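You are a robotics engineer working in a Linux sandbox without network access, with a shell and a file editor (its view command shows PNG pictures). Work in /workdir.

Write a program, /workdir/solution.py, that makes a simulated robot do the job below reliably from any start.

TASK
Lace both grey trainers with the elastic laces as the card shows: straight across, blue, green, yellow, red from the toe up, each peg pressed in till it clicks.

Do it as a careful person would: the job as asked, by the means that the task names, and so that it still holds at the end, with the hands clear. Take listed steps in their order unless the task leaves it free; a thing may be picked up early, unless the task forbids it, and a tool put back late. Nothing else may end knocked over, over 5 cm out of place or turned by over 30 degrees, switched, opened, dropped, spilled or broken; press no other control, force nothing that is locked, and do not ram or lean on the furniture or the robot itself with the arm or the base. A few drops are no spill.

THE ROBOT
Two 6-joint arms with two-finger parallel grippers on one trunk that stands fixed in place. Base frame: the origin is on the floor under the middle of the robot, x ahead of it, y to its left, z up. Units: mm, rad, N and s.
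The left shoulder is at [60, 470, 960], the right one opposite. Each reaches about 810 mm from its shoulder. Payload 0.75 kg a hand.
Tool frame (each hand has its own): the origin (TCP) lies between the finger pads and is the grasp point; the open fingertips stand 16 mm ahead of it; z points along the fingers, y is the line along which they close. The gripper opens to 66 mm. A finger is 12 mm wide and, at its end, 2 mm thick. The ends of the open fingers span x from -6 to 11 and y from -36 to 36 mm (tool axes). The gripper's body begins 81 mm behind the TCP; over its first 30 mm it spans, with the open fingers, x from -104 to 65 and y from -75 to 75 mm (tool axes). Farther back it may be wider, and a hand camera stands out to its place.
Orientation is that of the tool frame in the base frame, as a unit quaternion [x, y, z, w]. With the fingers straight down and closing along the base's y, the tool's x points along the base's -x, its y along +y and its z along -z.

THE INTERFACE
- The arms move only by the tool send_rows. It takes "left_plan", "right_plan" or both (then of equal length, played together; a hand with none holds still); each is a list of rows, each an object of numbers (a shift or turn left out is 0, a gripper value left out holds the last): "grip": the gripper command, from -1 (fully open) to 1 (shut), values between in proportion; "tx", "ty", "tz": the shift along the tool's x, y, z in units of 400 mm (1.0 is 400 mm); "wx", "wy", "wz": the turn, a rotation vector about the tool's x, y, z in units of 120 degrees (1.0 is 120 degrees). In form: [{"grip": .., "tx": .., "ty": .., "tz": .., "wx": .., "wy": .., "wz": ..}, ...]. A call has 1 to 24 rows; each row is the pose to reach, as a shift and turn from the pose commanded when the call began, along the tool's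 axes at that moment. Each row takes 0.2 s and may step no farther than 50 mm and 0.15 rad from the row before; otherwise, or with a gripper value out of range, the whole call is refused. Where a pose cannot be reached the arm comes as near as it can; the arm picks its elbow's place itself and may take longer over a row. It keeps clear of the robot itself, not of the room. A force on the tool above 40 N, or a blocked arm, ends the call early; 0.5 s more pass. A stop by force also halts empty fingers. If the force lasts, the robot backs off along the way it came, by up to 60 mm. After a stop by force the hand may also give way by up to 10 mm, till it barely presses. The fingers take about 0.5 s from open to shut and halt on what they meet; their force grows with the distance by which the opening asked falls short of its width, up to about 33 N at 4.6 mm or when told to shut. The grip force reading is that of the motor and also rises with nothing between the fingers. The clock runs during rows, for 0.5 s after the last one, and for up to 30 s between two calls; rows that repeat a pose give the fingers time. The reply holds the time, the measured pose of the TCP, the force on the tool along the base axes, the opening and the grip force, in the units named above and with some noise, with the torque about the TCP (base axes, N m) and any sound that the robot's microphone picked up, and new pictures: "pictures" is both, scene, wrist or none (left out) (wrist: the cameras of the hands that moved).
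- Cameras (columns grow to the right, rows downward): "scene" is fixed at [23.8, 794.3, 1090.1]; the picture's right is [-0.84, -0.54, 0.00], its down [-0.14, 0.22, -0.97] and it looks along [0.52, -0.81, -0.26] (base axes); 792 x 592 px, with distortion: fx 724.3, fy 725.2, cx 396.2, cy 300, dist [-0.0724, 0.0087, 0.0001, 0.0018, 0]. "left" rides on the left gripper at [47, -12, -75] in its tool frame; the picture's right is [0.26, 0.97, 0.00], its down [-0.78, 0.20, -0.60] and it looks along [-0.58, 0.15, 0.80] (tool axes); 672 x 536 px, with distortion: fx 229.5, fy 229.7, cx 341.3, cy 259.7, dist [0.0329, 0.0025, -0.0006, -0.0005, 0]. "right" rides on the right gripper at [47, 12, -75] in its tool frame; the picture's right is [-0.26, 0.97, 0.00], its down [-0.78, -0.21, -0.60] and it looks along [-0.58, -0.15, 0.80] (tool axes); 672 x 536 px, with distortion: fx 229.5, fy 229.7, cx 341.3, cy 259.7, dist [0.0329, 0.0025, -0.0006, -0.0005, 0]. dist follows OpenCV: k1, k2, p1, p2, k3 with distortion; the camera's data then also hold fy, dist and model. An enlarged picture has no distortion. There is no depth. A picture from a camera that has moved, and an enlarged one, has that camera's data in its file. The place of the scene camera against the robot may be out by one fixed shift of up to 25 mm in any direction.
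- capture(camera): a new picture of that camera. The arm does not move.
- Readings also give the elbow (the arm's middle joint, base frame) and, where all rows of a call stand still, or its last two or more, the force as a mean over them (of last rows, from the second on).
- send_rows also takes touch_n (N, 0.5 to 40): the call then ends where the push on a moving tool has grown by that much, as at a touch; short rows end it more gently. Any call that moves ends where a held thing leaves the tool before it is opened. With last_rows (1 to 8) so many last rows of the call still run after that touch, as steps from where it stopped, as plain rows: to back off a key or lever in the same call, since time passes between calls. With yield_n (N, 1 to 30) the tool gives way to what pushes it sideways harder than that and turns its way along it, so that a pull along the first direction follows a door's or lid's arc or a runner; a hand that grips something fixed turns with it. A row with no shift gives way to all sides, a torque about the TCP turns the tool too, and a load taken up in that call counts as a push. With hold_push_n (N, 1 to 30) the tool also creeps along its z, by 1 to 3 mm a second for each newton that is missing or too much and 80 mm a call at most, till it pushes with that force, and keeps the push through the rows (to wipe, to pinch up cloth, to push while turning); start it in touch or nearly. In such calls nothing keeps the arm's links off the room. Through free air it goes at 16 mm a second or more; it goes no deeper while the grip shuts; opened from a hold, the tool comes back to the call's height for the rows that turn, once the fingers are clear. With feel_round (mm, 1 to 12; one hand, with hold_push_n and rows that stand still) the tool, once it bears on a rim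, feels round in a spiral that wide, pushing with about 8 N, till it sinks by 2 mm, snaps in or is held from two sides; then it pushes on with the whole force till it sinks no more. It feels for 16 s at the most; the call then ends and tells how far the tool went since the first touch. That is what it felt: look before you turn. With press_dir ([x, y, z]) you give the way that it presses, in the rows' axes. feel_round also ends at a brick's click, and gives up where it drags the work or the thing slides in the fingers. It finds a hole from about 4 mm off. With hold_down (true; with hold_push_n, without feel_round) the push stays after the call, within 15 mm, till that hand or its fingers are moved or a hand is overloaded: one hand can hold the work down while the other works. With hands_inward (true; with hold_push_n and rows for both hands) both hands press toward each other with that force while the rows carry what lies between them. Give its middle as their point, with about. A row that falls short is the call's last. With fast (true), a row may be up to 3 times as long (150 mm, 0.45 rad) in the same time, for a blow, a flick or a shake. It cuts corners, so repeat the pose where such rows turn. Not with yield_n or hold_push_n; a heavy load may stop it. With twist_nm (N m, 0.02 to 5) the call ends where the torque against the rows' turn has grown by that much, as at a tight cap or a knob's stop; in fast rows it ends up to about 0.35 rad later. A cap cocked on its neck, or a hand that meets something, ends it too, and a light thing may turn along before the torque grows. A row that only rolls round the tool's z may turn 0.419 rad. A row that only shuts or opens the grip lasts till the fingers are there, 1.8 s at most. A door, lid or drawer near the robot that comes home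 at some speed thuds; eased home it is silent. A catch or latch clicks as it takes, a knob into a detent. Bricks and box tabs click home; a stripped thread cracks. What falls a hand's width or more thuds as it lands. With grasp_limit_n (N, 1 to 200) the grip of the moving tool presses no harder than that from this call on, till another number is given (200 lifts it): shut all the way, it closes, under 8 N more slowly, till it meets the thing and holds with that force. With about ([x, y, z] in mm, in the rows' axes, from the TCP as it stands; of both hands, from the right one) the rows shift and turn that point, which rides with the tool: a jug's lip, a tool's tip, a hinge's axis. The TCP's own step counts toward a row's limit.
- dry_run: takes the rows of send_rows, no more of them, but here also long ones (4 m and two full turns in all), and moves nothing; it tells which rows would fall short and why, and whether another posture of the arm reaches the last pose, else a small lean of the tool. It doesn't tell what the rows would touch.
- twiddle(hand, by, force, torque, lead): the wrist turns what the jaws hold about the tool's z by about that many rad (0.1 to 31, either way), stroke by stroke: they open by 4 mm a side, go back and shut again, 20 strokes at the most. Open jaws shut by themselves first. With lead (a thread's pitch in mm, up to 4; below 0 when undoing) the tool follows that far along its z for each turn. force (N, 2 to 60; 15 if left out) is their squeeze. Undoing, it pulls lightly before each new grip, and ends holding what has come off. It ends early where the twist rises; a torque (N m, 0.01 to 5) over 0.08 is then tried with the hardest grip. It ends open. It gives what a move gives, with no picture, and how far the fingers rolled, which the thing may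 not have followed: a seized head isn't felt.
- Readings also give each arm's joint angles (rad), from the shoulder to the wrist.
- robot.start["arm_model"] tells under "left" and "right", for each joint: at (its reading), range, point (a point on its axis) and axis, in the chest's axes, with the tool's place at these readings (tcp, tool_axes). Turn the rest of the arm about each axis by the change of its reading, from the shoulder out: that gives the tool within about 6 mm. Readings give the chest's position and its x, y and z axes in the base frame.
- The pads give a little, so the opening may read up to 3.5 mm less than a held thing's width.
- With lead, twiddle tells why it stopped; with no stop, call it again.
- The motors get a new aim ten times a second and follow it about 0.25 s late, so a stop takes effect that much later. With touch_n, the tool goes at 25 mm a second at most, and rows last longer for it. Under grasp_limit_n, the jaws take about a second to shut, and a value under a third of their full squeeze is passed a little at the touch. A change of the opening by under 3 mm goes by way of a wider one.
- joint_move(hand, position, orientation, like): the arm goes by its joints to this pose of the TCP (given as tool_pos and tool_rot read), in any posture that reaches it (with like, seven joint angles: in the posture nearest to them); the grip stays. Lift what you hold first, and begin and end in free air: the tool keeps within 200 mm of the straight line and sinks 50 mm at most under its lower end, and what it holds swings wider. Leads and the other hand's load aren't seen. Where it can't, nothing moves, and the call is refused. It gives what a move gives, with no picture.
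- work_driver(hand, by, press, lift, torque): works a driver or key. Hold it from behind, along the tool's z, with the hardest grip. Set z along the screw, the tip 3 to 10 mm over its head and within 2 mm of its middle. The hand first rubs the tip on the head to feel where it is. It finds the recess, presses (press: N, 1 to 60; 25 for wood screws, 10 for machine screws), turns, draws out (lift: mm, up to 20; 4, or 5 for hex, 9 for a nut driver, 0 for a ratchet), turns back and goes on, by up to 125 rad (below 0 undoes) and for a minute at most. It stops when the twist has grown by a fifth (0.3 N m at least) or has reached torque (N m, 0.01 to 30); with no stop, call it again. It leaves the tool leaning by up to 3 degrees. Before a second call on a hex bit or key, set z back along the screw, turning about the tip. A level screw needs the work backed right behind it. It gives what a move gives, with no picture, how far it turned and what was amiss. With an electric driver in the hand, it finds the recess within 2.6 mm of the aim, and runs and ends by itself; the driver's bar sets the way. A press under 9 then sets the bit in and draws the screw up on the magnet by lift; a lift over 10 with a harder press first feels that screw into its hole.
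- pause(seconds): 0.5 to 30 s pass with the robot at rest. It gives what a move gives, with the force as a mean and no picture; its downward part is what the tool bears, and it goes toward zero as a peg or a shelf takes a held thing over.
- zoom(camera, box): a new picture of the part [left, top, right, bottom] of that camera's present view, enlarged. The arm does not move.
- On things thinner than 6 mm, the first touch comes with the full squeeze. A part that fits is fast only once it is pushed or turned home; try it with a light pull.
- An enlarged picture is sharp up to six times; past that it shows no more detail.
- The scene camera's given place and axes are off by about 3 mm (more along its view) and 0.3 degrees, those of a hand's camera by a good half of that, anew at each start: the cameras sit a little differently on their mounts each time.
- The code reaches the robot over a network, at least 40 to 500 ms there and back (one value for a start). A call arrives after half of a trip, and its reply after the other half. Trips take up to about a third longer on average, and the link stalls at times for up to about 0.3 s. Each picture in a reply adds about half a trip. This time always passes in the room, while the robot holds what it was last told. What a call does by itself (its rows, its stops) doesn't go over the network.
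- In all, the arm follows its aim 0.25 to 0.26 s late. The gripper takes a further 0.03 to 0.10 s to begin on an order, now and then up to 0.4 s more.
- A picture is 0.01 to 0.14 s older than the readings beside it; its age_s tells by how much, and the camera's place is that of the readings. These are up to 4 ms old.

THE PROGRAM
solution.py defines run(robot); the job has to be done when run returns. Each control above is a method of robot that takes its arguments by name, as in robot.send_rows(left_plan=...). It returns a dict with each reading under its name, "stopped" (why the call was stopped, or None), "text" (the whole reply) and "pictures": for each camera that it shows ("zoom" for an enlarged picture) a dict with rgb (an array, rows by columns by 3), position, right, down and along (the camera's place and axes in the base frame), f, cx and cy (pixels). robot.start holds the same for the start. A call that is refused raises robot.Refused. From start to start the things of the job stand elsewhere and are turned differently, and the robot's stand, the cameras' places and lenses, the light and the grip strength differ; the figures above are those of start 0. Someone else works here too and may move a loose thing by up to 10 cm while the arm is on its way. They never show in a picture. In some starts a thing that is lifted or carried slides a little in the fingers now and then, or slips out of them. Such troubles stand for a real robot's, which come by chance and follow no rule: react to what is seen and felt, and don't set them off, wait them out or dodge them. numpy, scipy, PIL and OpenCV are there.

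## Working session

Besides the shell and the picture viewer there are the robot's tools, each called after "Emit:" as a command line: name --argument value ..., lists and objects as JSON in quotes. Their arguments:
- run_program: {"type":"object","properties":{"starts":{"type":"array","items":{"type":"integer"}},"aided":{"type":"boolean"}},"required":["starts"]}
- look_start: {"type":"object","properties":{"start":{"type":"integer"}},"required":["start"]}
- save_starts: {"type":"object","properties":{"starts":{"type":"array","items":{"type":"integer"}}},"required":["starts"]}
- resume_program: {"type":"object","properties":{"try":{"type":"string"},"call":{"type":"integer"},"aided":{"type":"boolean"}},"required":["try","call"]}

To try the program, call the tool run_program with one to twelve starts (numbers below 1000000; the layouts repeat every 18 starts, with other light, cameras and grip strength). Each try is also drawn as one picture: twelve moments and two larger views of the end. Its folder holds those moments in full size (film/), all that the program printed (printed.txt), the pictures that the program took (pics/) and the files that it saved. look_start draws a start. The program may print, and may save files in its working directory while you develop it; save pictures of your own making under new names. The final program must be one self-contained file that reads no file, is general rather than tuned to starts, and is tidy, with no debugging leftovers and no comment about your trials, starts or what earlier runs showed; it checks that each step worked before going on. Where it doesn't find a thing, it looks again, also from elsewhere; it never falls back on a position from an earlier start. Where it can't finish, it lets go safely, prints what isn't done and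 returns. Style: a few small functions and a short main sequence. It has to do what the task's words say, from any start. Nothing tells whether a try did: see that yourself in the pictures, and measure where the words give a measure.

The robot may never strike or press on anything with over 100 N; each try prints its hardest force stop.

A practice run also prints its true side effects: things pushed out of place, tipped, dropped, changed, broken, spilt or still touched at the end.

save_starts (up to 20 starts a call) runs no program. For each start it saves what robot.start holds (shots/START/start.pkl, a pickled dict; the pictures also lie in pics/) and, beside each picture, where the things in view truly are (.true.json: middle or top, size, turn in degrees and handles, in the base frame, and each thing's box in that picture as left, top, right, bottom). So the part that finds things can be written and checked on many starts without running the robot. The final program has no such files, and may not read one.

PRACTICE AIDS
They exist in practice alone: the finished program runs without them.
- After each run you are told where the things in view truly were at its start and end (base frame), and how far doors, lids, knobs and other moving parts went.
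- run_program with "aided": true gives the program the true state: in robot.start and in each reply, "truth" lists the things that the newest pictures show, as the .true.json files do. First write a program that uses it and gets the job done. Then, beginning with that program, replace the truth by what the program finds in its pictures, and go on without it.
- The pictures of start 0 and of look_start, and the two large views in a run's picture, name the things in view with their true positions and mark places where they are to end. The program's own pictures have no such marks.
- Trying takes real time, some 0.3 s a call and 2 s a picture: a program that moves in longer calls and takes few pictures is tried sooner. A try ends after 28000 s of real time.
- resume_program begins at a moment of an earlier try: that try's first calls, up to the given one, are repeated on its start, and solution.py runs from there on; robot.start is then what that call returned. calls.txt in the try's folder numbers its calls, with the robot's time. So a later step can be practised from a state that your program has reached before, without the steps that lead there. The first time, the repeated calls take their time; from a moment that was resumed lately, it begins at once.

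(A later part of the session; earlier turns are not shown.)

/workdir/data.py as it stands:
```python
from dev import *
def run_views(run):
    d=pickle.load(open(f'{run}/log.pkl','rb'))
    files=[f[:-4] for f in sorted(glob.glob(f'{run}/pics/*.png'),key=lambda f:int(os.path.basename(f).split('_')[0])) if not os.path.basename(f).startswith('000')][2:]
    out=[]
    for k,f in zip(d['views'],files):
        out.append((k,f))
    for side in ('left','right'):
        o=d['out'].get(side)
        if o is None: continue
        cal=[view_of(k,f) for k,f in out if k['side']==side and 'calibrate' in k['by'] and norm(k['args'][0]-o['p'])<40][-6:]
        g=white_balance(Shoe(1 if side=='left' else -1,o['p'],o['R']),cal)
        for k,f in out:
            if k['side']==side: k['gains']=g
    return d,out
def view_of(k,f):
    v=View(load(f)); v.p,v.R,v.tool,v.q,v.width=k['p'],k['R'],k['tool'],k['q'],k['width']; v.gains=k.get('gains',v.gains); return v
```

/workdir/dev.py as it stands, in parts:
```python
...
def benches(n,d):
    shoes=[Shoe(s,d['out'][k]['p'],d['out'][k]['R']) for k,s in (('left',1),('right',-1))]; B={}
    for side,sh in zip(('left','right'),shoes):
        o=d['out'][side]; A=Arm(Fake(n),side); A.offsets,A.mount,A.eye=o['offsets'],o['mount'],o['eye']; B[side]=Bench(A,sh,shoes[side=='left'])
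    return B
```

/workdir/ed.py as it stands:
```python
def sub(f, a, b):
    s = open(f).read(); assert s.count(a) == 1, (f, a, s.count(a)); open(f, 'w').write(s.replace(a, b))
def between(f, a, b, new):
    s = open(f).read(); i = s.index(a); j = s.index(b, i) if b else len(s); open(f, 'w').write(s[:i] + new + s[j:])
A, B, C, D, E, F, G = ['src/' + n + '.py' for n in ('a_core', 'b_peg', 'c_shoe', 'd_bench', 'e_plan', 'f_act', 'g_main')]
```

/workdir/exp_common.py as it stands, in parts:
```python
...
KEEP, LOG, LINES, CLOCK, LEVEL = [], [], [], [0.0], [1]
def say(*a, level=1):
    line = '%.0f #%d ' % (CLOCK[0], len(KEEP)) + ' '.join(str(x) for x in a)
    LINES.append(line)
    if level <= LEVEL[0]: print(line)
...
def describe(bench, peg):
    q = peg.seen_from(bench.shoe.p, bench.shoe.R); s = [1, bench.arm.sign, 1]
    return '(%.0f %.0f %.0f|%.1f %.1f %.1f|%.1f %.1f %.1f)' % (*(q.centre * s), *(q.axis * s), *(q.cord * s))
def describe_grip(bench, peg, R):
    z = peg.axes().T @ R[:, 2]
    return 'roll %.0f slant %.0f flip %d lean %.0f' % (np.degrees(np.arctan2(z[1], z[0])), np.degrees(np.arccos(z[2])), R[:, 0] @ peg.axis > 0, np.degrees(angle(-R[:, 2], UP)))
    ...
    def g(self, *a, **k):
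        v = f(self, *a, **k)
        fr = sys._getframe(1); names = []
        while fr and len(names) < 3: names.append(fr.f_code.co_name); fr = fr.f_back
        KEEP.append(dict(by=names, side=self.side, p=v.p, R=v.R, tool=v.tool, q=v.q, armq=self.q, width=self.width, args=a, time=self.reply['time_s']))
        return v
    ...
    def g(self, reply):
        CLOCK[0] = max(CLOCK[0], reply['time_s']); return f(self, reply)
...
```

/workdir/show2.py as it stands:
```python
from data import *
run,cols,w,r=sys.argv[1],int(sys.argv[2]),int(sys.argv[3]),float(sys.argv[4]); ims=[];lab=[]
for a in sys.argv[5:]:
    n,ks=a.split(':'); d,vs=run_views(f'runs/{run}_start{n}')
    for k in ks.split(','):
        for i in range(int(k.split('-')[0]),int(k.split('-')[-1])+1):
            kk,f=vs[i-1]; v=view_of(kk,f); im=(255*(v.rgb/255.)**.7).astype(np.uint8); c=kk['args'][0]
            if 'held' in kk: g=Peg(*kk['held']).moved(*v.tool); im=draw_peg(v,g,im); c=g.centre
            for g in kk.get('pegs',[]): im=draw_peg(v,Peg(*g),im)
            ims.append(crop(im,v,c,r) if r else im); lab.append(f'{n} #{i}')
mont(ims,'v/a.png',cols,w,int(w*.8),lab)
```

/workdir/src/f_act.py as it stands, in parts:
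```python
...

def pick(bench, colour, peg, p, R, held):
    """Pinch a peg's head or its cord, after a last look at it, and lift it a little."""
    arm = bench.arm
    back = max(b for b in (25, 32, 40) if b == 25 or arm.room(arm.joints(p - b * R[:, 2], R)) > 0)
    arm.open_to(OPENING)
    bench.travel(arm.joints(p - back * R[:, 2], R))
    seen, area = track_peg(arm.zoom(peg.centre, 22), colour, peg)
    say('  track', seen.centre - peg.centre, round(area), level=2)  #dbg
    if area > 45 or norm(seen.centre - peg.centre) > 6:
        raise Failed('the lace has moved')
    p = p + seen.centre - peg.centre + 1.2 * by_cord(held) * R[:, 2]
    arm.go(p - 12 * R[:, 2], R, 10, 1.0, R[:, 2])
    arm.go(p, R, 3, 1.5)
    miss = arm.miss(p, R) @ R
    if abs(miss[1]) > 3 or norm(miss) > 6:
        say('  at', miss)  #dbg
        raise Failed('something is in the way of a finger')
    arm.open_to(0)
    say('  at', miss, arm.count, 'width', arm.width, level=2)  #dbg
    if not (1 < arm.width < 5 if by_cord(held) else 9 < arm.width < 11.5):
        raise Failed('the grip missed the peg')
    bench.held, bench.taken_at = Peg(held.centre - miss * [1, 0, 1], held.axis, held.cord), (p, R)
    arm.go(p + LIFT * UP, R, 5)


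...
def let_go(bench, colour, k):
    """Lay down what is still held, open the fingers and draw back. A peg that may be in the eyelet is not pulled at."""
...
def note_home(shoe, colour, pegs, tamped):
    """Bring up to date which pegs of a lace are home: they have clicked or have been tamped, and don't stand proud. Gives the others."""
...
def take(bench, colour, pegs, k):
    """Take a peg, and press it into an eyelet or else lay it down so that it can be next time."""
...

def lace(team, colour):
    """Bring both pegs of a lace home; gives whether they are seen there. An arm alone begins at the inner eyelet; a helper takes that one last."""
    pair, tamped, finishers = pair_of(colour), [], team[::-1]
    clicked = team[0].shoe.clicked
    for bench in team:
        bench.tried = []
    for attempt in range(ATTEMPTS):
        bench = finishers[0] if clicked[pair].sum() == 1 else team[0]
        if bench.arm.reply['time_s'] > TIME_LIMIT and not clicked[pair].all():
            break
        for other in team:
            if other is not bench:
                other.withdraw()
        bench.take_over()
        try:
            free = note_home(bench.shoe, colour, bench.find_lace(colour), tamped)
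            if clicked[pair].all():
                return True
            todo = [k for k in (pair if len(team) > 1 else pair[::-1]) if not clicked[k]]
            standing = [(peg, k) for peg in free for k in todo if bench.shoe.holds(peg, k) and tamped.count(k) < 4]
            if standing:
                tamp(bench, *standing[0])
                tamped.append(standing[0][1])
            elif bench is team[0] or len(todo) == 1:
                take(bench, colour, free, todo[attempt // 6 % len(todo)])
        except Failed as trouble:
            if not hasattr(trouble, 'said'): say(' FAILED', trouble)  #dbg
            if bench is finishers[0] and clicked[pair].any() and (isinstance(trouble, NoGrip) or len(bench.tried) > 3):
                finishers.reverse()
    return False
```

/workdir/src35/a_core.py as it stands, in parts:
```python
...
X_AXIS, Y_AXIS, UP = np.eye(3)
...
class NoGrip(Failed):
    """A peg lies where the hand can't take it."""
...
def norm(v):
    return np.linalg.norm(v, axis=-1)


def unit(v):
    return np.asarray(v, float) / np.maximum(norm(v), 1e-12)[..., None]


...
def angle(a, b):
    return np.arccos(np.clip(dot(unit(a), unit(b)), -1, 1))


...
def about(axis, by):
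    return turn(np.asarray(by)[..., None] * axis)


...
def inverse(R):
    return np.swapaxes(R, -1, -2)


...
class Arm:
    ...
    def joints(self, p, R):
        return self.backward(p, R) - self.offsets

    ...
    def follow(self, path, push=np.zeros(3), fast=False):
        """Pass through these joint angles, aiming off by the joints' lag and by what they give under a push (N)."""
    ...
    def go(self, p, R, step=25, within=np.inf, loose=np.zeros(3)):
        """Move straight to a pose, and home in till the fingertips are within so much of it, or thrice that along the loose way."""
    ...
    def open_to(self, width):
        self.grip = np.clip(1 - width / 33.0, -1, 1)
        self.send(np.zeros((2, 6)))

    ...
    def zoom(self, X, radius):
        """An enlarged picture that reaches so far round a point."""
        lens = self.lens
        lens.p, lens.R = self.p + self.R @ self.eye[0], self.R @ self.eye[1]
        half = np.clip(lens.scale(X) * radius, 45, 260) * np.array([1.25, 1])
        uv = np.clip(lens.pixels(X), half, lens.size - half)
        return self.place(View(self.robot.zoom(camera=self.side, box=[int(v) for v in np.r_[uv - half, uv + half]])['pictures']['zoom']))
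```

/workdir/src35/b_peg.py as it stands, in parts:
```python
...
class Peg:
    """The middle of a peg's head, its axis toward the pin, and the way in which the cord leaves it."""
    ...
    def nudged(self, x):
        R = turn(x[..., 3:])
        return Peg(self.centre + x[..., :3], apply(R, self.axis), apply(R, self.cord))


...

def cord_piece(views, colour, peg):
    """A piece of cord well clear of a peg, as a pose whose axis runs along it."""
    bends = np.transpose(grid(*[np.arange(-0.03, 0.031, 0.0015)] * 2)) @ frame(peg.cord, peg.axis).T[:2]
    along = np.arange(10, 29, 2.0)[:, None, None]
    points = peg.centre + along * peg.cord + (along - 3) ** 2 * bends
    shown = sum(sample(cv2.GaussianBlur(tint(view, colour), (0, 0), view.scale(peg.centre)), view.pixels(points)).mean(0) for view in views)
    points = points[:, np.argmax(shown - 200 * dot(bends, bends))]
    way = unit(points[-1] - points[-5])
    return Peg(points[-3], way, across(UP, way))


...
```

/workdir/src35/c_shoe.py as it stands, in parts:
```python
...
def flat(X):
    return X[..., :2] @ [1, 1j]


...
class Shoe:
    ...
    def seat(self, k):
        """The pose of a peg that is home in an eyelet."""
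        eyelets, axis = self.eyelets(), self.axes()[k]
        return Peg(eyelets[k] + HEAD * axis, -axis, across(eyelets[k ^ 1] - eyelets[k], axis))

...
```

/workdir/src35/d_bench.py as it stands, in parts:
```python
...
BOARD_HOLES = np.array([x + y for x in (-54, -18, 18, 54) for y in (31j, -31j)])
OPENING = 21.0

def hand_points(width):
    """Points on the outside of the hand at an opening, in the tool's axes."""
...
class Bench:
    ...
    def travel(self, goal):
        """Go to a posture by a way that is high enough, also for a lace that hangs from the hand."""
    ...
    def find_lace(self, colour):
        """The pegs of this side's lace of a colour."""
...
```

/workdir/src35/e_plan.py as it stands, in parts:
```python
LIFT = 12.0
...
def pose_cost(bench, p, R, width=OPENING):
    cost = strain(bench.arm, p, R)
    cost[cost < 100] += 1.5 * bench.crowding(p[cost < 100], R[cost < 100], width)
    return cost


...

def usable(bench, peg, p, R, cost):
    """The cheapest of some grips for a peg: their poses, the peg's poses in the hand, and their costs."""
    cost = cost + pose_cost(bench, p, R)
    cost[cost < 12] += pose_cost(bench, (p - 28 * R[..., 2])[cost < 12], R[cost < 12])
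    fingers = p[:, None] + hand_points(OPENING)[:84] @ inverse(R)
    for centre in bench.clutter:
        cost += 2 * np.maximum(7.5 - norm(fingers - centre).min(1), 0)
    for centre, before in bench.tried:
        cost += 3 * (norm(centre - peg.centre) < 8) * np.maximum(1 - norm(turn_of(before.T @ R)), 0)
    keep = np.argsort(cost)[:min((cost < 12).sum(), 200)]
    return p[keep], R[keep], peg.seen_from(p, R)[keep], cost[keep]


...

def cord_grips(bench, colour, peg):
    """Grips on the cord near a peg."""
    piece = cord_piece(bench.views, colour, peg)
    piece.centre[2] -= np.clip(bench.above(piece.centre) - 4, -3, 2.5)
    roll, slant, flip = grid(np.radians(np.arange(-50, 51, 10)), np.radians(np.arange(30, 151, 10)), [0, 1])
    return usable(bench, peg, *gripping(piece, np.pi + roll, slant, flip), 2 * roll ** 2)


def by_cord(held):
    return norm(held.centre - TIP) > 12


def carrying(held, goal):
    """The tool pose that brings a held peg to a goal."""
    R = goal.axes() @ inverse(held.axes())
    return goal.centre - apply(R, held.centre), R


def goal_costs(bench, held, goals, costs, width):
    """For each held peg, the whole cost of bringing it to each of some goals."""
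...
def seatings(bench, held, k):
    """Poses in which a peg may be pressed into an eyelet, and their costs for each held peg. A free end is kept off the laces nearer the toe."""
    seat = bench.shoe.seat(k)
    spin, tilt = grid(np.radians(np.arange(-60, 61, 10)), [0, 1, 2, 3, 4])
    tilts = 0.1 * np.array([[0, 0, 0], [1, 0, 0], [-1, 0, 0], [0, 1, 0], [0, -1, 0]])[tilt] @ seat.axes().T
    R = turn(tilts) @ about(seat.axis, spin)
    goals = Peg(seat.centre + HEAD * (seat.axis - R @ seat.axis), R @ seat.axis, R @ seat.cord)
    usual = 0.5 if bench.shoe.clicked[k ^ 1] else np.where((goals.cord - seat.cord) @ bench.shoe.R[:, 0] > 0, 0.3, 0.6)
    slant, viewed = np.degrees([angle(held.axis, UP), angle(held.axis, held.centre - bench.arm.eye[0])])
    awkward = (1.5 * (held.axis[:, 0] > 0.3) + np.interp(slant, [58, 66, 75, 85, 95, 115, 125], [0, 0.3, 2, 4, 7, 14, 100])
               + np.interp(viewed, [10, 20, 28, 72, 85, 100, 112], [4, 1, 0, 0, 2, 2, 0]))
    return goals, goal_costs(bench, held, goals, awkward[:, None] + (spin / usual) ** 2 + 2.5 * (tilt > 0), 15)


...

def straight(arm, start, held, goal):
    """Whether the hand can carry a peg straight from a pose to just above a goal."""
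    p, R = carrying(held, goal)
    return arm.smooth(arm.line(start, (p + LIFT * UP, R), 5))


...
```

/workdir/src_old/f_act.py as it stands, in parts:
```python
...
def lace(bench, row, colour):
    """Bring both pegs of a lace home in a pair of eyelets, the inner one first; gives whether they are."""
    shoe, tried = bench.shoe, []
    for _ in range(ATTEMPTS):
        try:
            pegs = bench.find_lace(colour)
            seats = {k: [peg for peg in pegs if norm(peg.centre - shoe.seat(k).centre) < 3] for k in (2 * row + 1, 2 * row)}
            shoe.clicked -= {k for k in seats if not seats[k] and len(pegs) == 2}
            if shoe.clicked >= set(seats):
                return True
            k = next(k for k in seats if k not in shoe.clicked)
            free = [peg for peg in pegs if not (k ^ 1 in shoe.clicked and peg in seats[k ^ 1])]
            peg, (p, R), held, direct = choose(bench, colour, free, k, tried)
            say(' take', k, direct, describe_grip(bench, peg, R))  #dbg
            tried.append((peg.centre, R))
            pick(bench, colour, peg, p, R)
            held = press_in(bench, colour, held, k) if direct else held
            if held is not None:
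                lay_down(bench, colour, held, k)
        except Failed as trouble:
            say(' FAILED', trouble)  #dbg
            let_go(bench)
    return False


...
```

```bash
cd /workdir && awk '$1>=640 && $1<=990' runs/035_start75/log.txt | cut -c1-175 | head -60; python3 show2.py 035 6 310 0 75:100-117
```

```text
646 #95   shoe [[0, 1, 3, 4, 5, 7], [0, 1, 3, 4, 5, 7]] [0.1 0. ] -0.2 [0.5 0.4 0.9 0.  0.1 0.1 0.5 0.2 0.7 0.2 0.  0.1]
646 #95  see green ['(16 33 5|-0.8 0.1 -0.6|-0.1 -1.0 -0.0)', '(14 -28 4|-0.3 0.1 -1.0|-0.1 1.0 0.1)'] 3
646 #95   seated 2 False [-4.6 -2.1 -2.4] 42.0
646 #95   seated 3 True [ 0.6  0.6 -0.2] 5.0
646 #95   plan 0 0.0 0.0 roll -30 slant 55 flip 0 lean 48
646 #95  take 2 True roll -30 slant 55 flip 0 lean 48 left
655 #96   track [0.4 0.  0.1] 10
660 #96   at [ 0.2 -0.6 -0.9] 0 width 10.2
665 #97   held [ 3.7  0.1 14.2] was [ 2.8 15.2] [56. 55. 11.] 2 10.2 
665 #97   shoe [[1, 2, 5]] [ 0.  -0.5] 0.1 [0.3 0.1 0.1]
665 #97   seat 2 [-10.   0.] 0.3
676 #97   press 11 [[0.3 0.3 11.5] 2 [1.0 -0.8 7.8] [0.7 -1.1 6.7] [0.9 -0.7 6.2] [0.7 -0.8 5.6] [0.2 -0.7 2.6] [0.4 -0.5 0.1]] [ 0. -2. 13.] True
687 #99   shoe [[0, 1, 2, 3, 4, 5, 6], [0, 1, 2, 3, 5]] [ 0.2 -0.2] 0.0 [0.2 0.6 0.3 0.8 0.1 0.1 0.  0.7 0.1 0.7 0.2 0.4]
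687 #99  see green ['(14 -27 5|-0.2 0.1 -1.0|-0.1 1.0 0.2)', '(14 28 6|-0.2 -0.1 -1.0|-0.1 -1.0 0.2)'] 3
687 #99   seated 2 True [ 0.1  0.3 -1.4] 2.0
687 #99   seated 3 True [ 0.9  0.2 -1. ] 2.0
687 #99  tamp 3 0.5 0.0 [ 0.9  0.2 -1. ]
711 #99   press 16 [[0.0 0.0 10.1] 5 [0.0 0.0 6.5] [0.0 0.0 6.6] [0.0 0.0 4.9] [0.0 0.0 1.0] [0.0 0.0 1.0] [0.0 0.0 0.9] [0.0 0.0 0.7] [0.0 0.0 0.9]] [ 0.  0. 21.] False
716 #100 board 7.83 [-24.6 164.9 -66.5]
716 #100 survey 0 {}
722 #102   shoe [[0, 1, 4, 5, 6], [0, 1, 5]] [-0.4  0. ] 0.1 [0.2 0.5 0.1 0.1 0.1 0.4 0.2 0.1]
722 #102  see green ['(14 -28 4|-0.2 0.2 -1.0|-0.1 1.0 0.2)', '(14 28 5|-0.2 -0.1 -1.0|-0.1 -1.0 0.2)'] 3
722 #102   seated 2 False [ 0.1  0.1 -1. ] 1.0
722 #102   seated 3 False [0.3 0.  0.1] 1.0
722 #102  tamp 2 0.2 0.0 [ 0.1  0.1 -1. ]
742 #102   press 16 [[0.0 -0.0 10.8] 1 [0.0 0.0 5.5] [0.0 -0.0 1.7] [0.0 -0.0 0.9] [0.0 0.0 0.7] [0.0 0.0 0.8] [0.0 0.0 0.7] [0.0 0.0 0.5] [0.0 0.0 0.4]] [ 0. -1. 26.] False
750 #104   shoe [[0, 1, 3, 4, 5, 6], [0, 1, 3, 4, 5]] [ 0.  -0.2] 0.0 [0.3 0.4 0.2 0.1 0.1 0.2 0.2 0.3 0.4 0.4 0.1]
750 #104  see green ['(13 28 5|-0.2 -0.1 -1.0|-0.1 -1.0 0.1)', '(14 -28 4|-0.2 0.1 -1.0|-0.1 1.0 0.2)'] 2
750 #104   seated 2 False [ 0.   0.1 -0.5] 1.0
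750 #104   seated 3 True [ 0.2 -0.   0.2] 1.0
750 #104 LACE left green 1
758 #105 board 7.82 [  -6.6 -150.3  -66.7]
758 #105 survey 0 {'green': array([  54., -247.]), 'yellow': array([ -24., -147.]), 'red': array([  -8., -221.])}
763 #107  see green ['(55 218 -71|-1.0 -0.2 -0.1|-0.2 1.0 -0.2)', '(53 278 -71|-1.0 0.1 -0.1|-0.1 -1.0 -0.1)'] 3
763 #107   plan 0 2.4 11.2 roll -90 slant 65 flip 0 lean 22
763 #107   plan 0 2.1 0.3 roll 90 slant 65 flip 0 lean 18
763 #107  take 2 True roll 90 slant 65 flip 0 lean 18 right
770 #108   track [-0.2 -0.3  0.2] 5
775 #108   at [ 0.9  0.4 -0.5] 0 width 10.3
785 #109   shoe [[0, 1, 2, 3, 4, 5, 7]] [0.1 0.4] 0.1 [0.9 1.3 0.  0.1 0.  0.  0. ]
785 #109   shoe [[0, 1, 2, 3, 4, 5, 7]] [0. 0.] 0.0 [0.3 0.3 0.  0.1 0.  0.  0. ]
785 #110   held [ 1.   0.1 14.7] was [ 2.  14.6] [71. 65.  3.] 1 10.4 
803 #111   held [ 1.1  0.  14.7] was [ 1.  14.7] [71. 71.  0.] 1 10.3 
803 #111   shoe [[1]] [-1.4 -1.7] -0.1 [0.1]
803 #111   seat 2 [0. 0.] 0.3
816 #111   press 16 [[0.0 0.5 10.2] 2 [0.8 -0.5 6.6] [1.1 -0.4 6.7] [0.7 -0.4 6.6] [0.7 -0.4 6.4] [0.8 -1.0 5.7] [0.6 -0.9 5.4] [0.8 -1.1 4.5] [-0.0 -1.1 2.5]] [ 0.  0. 18.] F
816 #112   held [ 4.6 -0.  16.2] was [ 1.1 14.7] [67. 71. 17.] 1 10.4 
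816 #112   stall [ 0.8  2.  -4.2]
816 #112  FAILED the peg stands in the eyelet without a click
826 #113 board 7.85 [  -6.6 -150.8  -66.7]
826 #113 survey 0 {'yellow': array([ -24., -146.]), 'red': array([  -7., -222.])}
832 #115   shoe [[0, 1, 2, 3, 4, 5], [0, 1, 2, 3, 5]] [ 0.2 -0.2] 0.1 [0.1 0.3 0.2 0.4 0.3 0.4 0.5 0.6 0.6 0.5 0.7]
832 #115  see green ['(16 6 -9|0.7 -0.6 -0.5|-0.4 -0.8 0.4)', '(-4 -46 -6|0.9 -0.3 -0.2|0.3 0.9 -0.0)'] 3
832 #115   plan 0 9.1 7.3 roll -160 slant 45 flip 0 lean 38
832 #115   plan 0 3.3 1.0 roll 50 slant 45 flip 0 lean 48
832 #115   plan 5 12.0 6.7 roll -140 slant 55 flip 0 lean 21
832 #115   plan 5 6.3 5.7 roll 60 slant 55 flip 1 lean 36
832 #115  take 2 True roll 50 slant 45 flip 0 lean 48 right
841 #116   track [-1.  -0.8 -2.1] 12
850 #116   at [-0.8 -0.7 -0.6] 3 width 10.7
```

View /workdir/v/a.png

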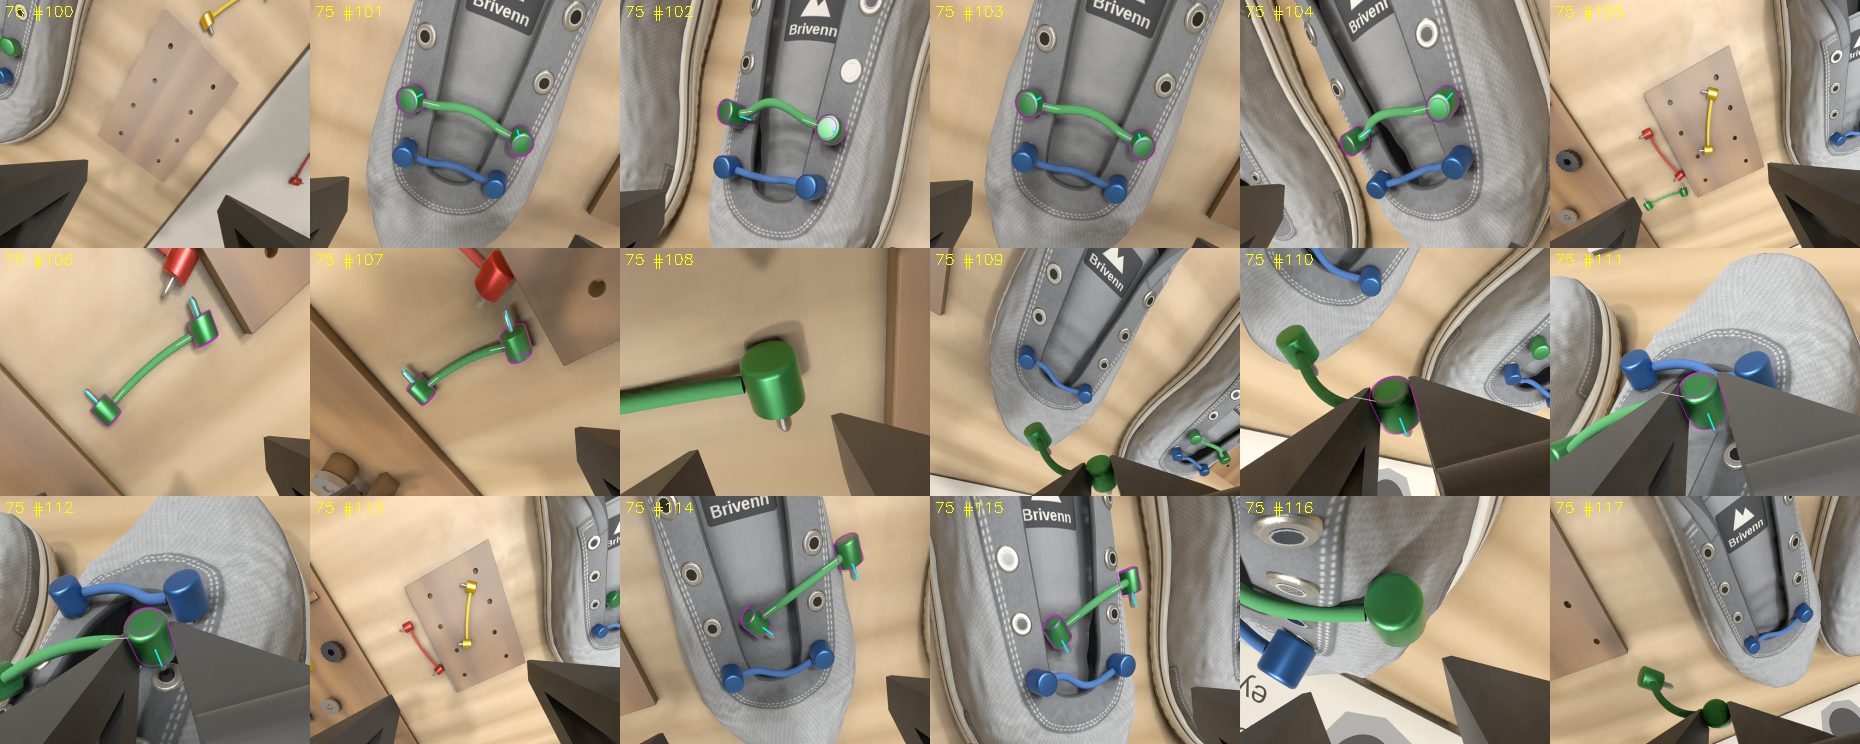

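```bash
cd /workdir; cat > p11.py <<'E'
from ed import *
# cord piece at a chosen distance
sub(B, '''def cord_piece(views, colour, peg):
    """A piece of cord well clear of a peg, as a pose whose axis runs along it."""''', '''def cord_piece(views, colour, peg, distance):
    """The piece of cord so far from a peg, as a pose whose axis runs along it."""''')
sub(B, "along = np.arange(10, 29, 2.0)[:, None, None]", "along = distance + np.arange(-14, 5, 2.0)[:, None, None]")
sub(D, "OPENING = 21.0", "OPENING, CORD_OPENING = 21.0, 14.0")
sub(E, '''def usable(bench, peg, p, R, cost):''', '''def usable(bench, peg, p, R, cost, width=OPENING):''')
sub(E, '''    cost = cost + pose_cost(bench, p, R)
    cost[cost < 12] += pose_cost(bench, (p - 28 * R[..., 2])[cost < 12], R[cost < 12])
    fingers = p[:, None] + hand_points(OPENING)[:84] @ inverse(R)''', '''    cost = cost + pose_cost(bench, p, R, width)
    cost[cost < 12] += pose_cost(bench, (p - 28 * R[..., 2])[cost < 12], R[cost < 12], width)
    fingers = p[:, None] + hand_points(width)[:84] @ inverse(R)''')
sub(E, '''def cord_grips(bench, colour, peg):
    """Grips on the cord near a peg."""
    piece = cord_piece(bench.views, colour, peg)''', '''def cord_grips(bench, colour, peg, distance=24):
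    """Grips on the cord near a peg."""
    piece = cord_piece(bench.views, colour, peg, distance)''')
sub(E, "slant, flip), 2 * roll ** 2)", "slant, flip), 2 * roll ** 2, CORD_OPENING)")
sub(E, '''    usual = 0.5 if bench.shoe.clicked[k ^ 1] else np.where((goals.cord - seat.cord) @ bench.shoe.R[:, 0] > 0, 0.3, 0.6)
''', '''    toeward = np.degrees(np.abs(spin)) * np.sign((goals.cord - seat.cord) @ bench.shoe.R[:, 0])
    spun = (spin / 0.5) ** 2 if bench.shoe.clicked[k ^ 1] else np.interp(toeward, [-60, -30, 0, 10, 20, 30, 60], [3, 0.8, 0, 0.35, 1.4, 8, 40])
''')
sub(E, "awkward[:, None] + (spin / usual) ** 2 + 2.5", "awkward[:, None] + spun + 2.5")
sub(E, "def straight(arm, start, held, goal):", '''def swinging(shoe, peg, k):
    """The turns about a seated peg by which its cord is raised, swung to the heel's side of the empty eyelet, and lowered."""
    swing = np.angle(flat(shoe.seat(k ^ 1).cord - 0.4 * shoe.R[:, 0]) / flat(peg.cord))
    share, rise = np.array([[0, 0, 0, 0.25, 0.5, 0.75, 1, 1, 1], [0.25, 0.5, 0.75, 0.75, 0.75, 0.7, 0.6, 0.3, 0.05]])
    R = about(UP, share * swing) @ about(unit(np.cross(peg.cord, UP)), rise)
    return Peg(np.tile(peg.centre, (len(R), 1)), R @ peg.axis, R @ peg.cord)


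def straight(arm, start, held, goal):''')
sub(F, '''after a last look at it, and lift it a little."""''', '''after a last look at it."""''')
sub(F, "    arm.open_to(OPENING)\n    bench.travel(arm.joints(p - back", "    arm.open_to(CORD_OPENING if by_cord(held) else OPENING)\n    bench.travel(arm.joints(p - back")
sub(F, "1 < arm.width < 5 if", "1 < arm.width < 3.5 if")
sub(F, '''    bench.held, bench.taken_at = Peg(held.centre - miss * [1, 0, 1], held.axis, held.cord), (p, R)
    arm.go(p + LIFT * UP, R, 5)
''', '''    bench.held, bench.taken_at = Peg(held.centre - miss * [1, 0, 1], held.axis, held.cord), (p, R)
''')
sub(F, '''        pick(bench, colour, peg, p, R, held)
        if direct:''', '''        pick(bench, colour, peg, p, R, held)
        bench.arm.go(bench.taken_at[0] + LIFT * UP, R, 5)
        if direct:''')
sub(F, "def lace(team, colour):", '''def fetch(bench, colour, peg, k):
    """Bring the free end of a lace out from among the others, by swinging the cord round the peg that is home."""
    way = swinging(bench.shoe, peg, k)
    p, R, held, cost = cord_grips(bench, colour, peg, 19)
    cost = cost + goal_costs(bench, held, way, 0, 4).max(1)
    if not (cost < 20).any():
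        raise NoGrip('no grip on the cord can be reached')
    i = cost.argmin()
    say(' fetch', k, cost[i].round(1), describe_grip(bench, peg, R[i]), bench.arm.side)  #dbg
    bench.tried.append((peg.centre, R[i]))
    try:
        pick(bench, colour, peg, p[i], R[i], held[i])
        for pose in zip(*carrying(bench.held, way.nudged(np.r_[bench.taken_at[0] - p[i], 0, 0, 0]))):
            bench.arm.go(*pose)
            bench.arm.zoom(peg.centre + 30 * peg.cord, 70)  #dbg
    finally:
        bench.held = None
        let_go(bench, colour, k)


def finish(bench, colour, pegs, free, k):
    """Go on with a lace that has one peg home. A free end that is hidden, lies beyond the last lace or can't be gripped is fetched."""
    home = next((peg for peg in pegs if peg not in free), None)
    buried = k > 1 and all((peg.centre - bench.shoe.seat(k).centre) @ bench.shoe.R[:, 0] > 24 for peg in free)
    if home and buried and len(bench.tried) % 3 < 2:
        with suppress(NoGrip):
            return fetch(bench, colour, home, k)
    try:
        take(bench, colour, free, k)
    except NoGrip:
        if not home:
            raise
        fetch(bench, colour, home, k)


def lace(team, colour):''')
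sub(F, '''            free = note_home(bench.shoe, colour, bench.find_lace(colour), tamped)
''', '''            pegs = bench.find_lace(colour)
            free = note_home(bench.shoe, colour, pegs, tamped)
''')
sub(F, '''            elif bench is team[0] or len(todo) == 1:
                take(bench, colour, free, todo[attempt // 6 % len(todo)])
''', '''            elif len(todo) == 1:
                finish(bench, colour, pegs, free, todo[0])
            elif bench is team[0]:
                take(bench, colour, free, todo[attempt // 6 % 2])
''')
E
python3 p11.py; cat > t81.py <<'E'
from data import *
import dev
d,vs=run_views('runs/035_start67'); b=benches(67,d)['left']; b.shoe.clicked[:]=True; b.shoe.clicked[6]=False
dev.LEVEL[0]=2
for i in (188,196,199,201,205,209):
    V=[view_of(*vs[j]) for j in (i-2,i-1)]; b.shoe.follow(V); pegs=[Peg(*g) for g in vs[i-1][0]['pegs']]; b.views=V; b.clutter=[g.centre for g in pegs]; b.focus=b.shoe.p
    peg=min(pegs,key=lambda g:norm(g.centre-b.shoe.seat(7).centre)); way=swinging(b.shoe,peg,6)
    p,R,held,cost=cord_grips(b,'red',peg,19); g=goal_costs(b,held,way,0,4); t=cost+g.max(1); j=t.argmin()
    pc=cord_piece(V,'red',peg,19); print(i,len(cost),cost[j].round(1),g[j].round(1),describe_grip(b,peg,R[j]),describe(b,pc),describe(b,way[2]),describe(b,way[-1]))
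E
python3 t81.py | grep -v " shoe "; grep -n " 1604\.\| 1603\.\| 1597\." runs/035_start67/calls.txt
```

```text
188 130 0.0 [0. 0. 0. 0. 0. 0. 0. 0. 0.] roll 153 slant 49 flip 0 lean 21 (-25 -20 18|0.6 0.7 0.3|-0.2 -0.3 0.9) (-36 -33 12|0.2 0.9 -0.4|0.3 0.3 0.9) (-36 -33 12|-0.6 0.2 -0.8|-0.3 0.8 0.4)
196 128 0.1 [0. 0. 0. 0. 0. 0. 0. 0. 0.] roll 134 slant 40 flip 0 lean 15 (-24 -20 17|0.6 0.7 0.3|-0.2 -0.2 0.9) (-36 -33 12|0.3 0.8 -0.5|0.4 0.4 0.8) (-36 -33 12|-0.4 0.1 -0.9|-0.3 0.9 0.3)
199 132 0.5 [0. 0. 0. 0. 0. 0. 0. 0. 0.] roll 115 slant 47 flip 0 lean 19 (-23 -20 17|0.7 0.7 0.3|-0.2 -0.2 1.0) (-36 -33 12|0.2 0.8 -0.5|0.4 0.4 0.8) (-36 -33 12|-0.5 0.1 -0.9|-0.3 0.9 0.3)
201 135 0.5 [0. 0. 0. 0. 0. 0. 0. 0. 0.] roll 116 slant 59 flip 1 lean 29 (-23 -19 17|0.7 0.7 0.3|-0.2 -0.2 1.0) (-35 -33 12|0.2 0.9 -0.5|0.4 0.4 0.9) (-35 -33 12|-0.5 0.1 -0.8|-0.3 0.9 0.3)
205 132 0.5 [0. 0. 0. 0. 0. 0. 0. 0. 0.] roll 123 slant 60 flip 1 lean 30 (-23 -20 17|0.7 0.7 0.3|-0.2 -0.2 1.0) (-35 -33 12|0.2 0.9 -0.5|0.4 0.4 0.8) (-35 -33 12|-0.5 0.1 -0.9|-0.3 0.9 0.3)
209 124 1.0 [0. 0. 0. 0. 0. 0. 0. 0. 0.] roll 102 slant 56 flip 1 lean 30 (-22 -19 15|0.7 0.7 0.2|-0.1 -0.1 1.0) (-36 -33 12|0.2 0.8 -0.5|0.4 0.4 0.8) (-36 -33 12|-0.5 0.0 -0.9|-0.4 0.9 0.2)
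1091:1091 1597.4 s send_rows
1092:1092 1597.5 s zoom
1096:1096 1604.5 s send_rows
1097:1097 1604.7 s zoom
```

```bash
cd /workdir; ls; ls src
```

```text
body3.pkl
body5.pkl
cam.py
data.py
dev.py
e1.py
e2.py
e3.py
e4.py
ed.py
ends.py
exp.py
exp22.py
exp25.py
exp32.py
exp_common.py
eye.py
final.py
final31.py
held022.pkl
held_data.py
kin.py
lib0.py
mk.sh
mont.py
p1.py
p10.py
p11.py
p2.py
p3.py
p4.py
p5.py
p6.py
p7.py
p8.py
p9.py
pics
plot.py
recal.py
runs
sc.pkl
seq.py
seq2.py
seq3.py
shots
show.py
show2.py
solution.py
src
src25
src28
src29
src30
src31
src35
src_old
st.py
start0
t1.py
t10.py
t11.py
t12.py
t13.py
t14.py
t15.py
t16.py
t17.py
t18.py
t19.py
t2.py
t20.py
t21.py
t22.py
t23.py
t24.py
t25.py
t26.py
t27.py
t28.py
t29.py
t3.py
t30.py
t31.py
t32.py
t33.py
t34.py
t35.py
t36.py
t37.py
t38.py
t39.py
t4.py
t40.py
t41.py
t42.py
t43.py
t44.py
t45.py
t46.py
t47.py
t48.py
t49.py
t5.py
t50.py
t51.py
t52.py
t53.py
t6.py
t60.py
t61.py
t62.py
t63.py
t64.py
t65.py
t66.py
t67.py
t68.py
t69.py
t7.py
t70.py
t71.py
t72.py
t73.py
t74.py
t75.py
t76.py
t77.py
t78.py
t79.py
t8.py
t80.py
t81.py
t9.py
v
a_core.py
b_peg.py
c_shoe.py
d_bench.py
e_plan.py
f_act.py
g_main.py
```

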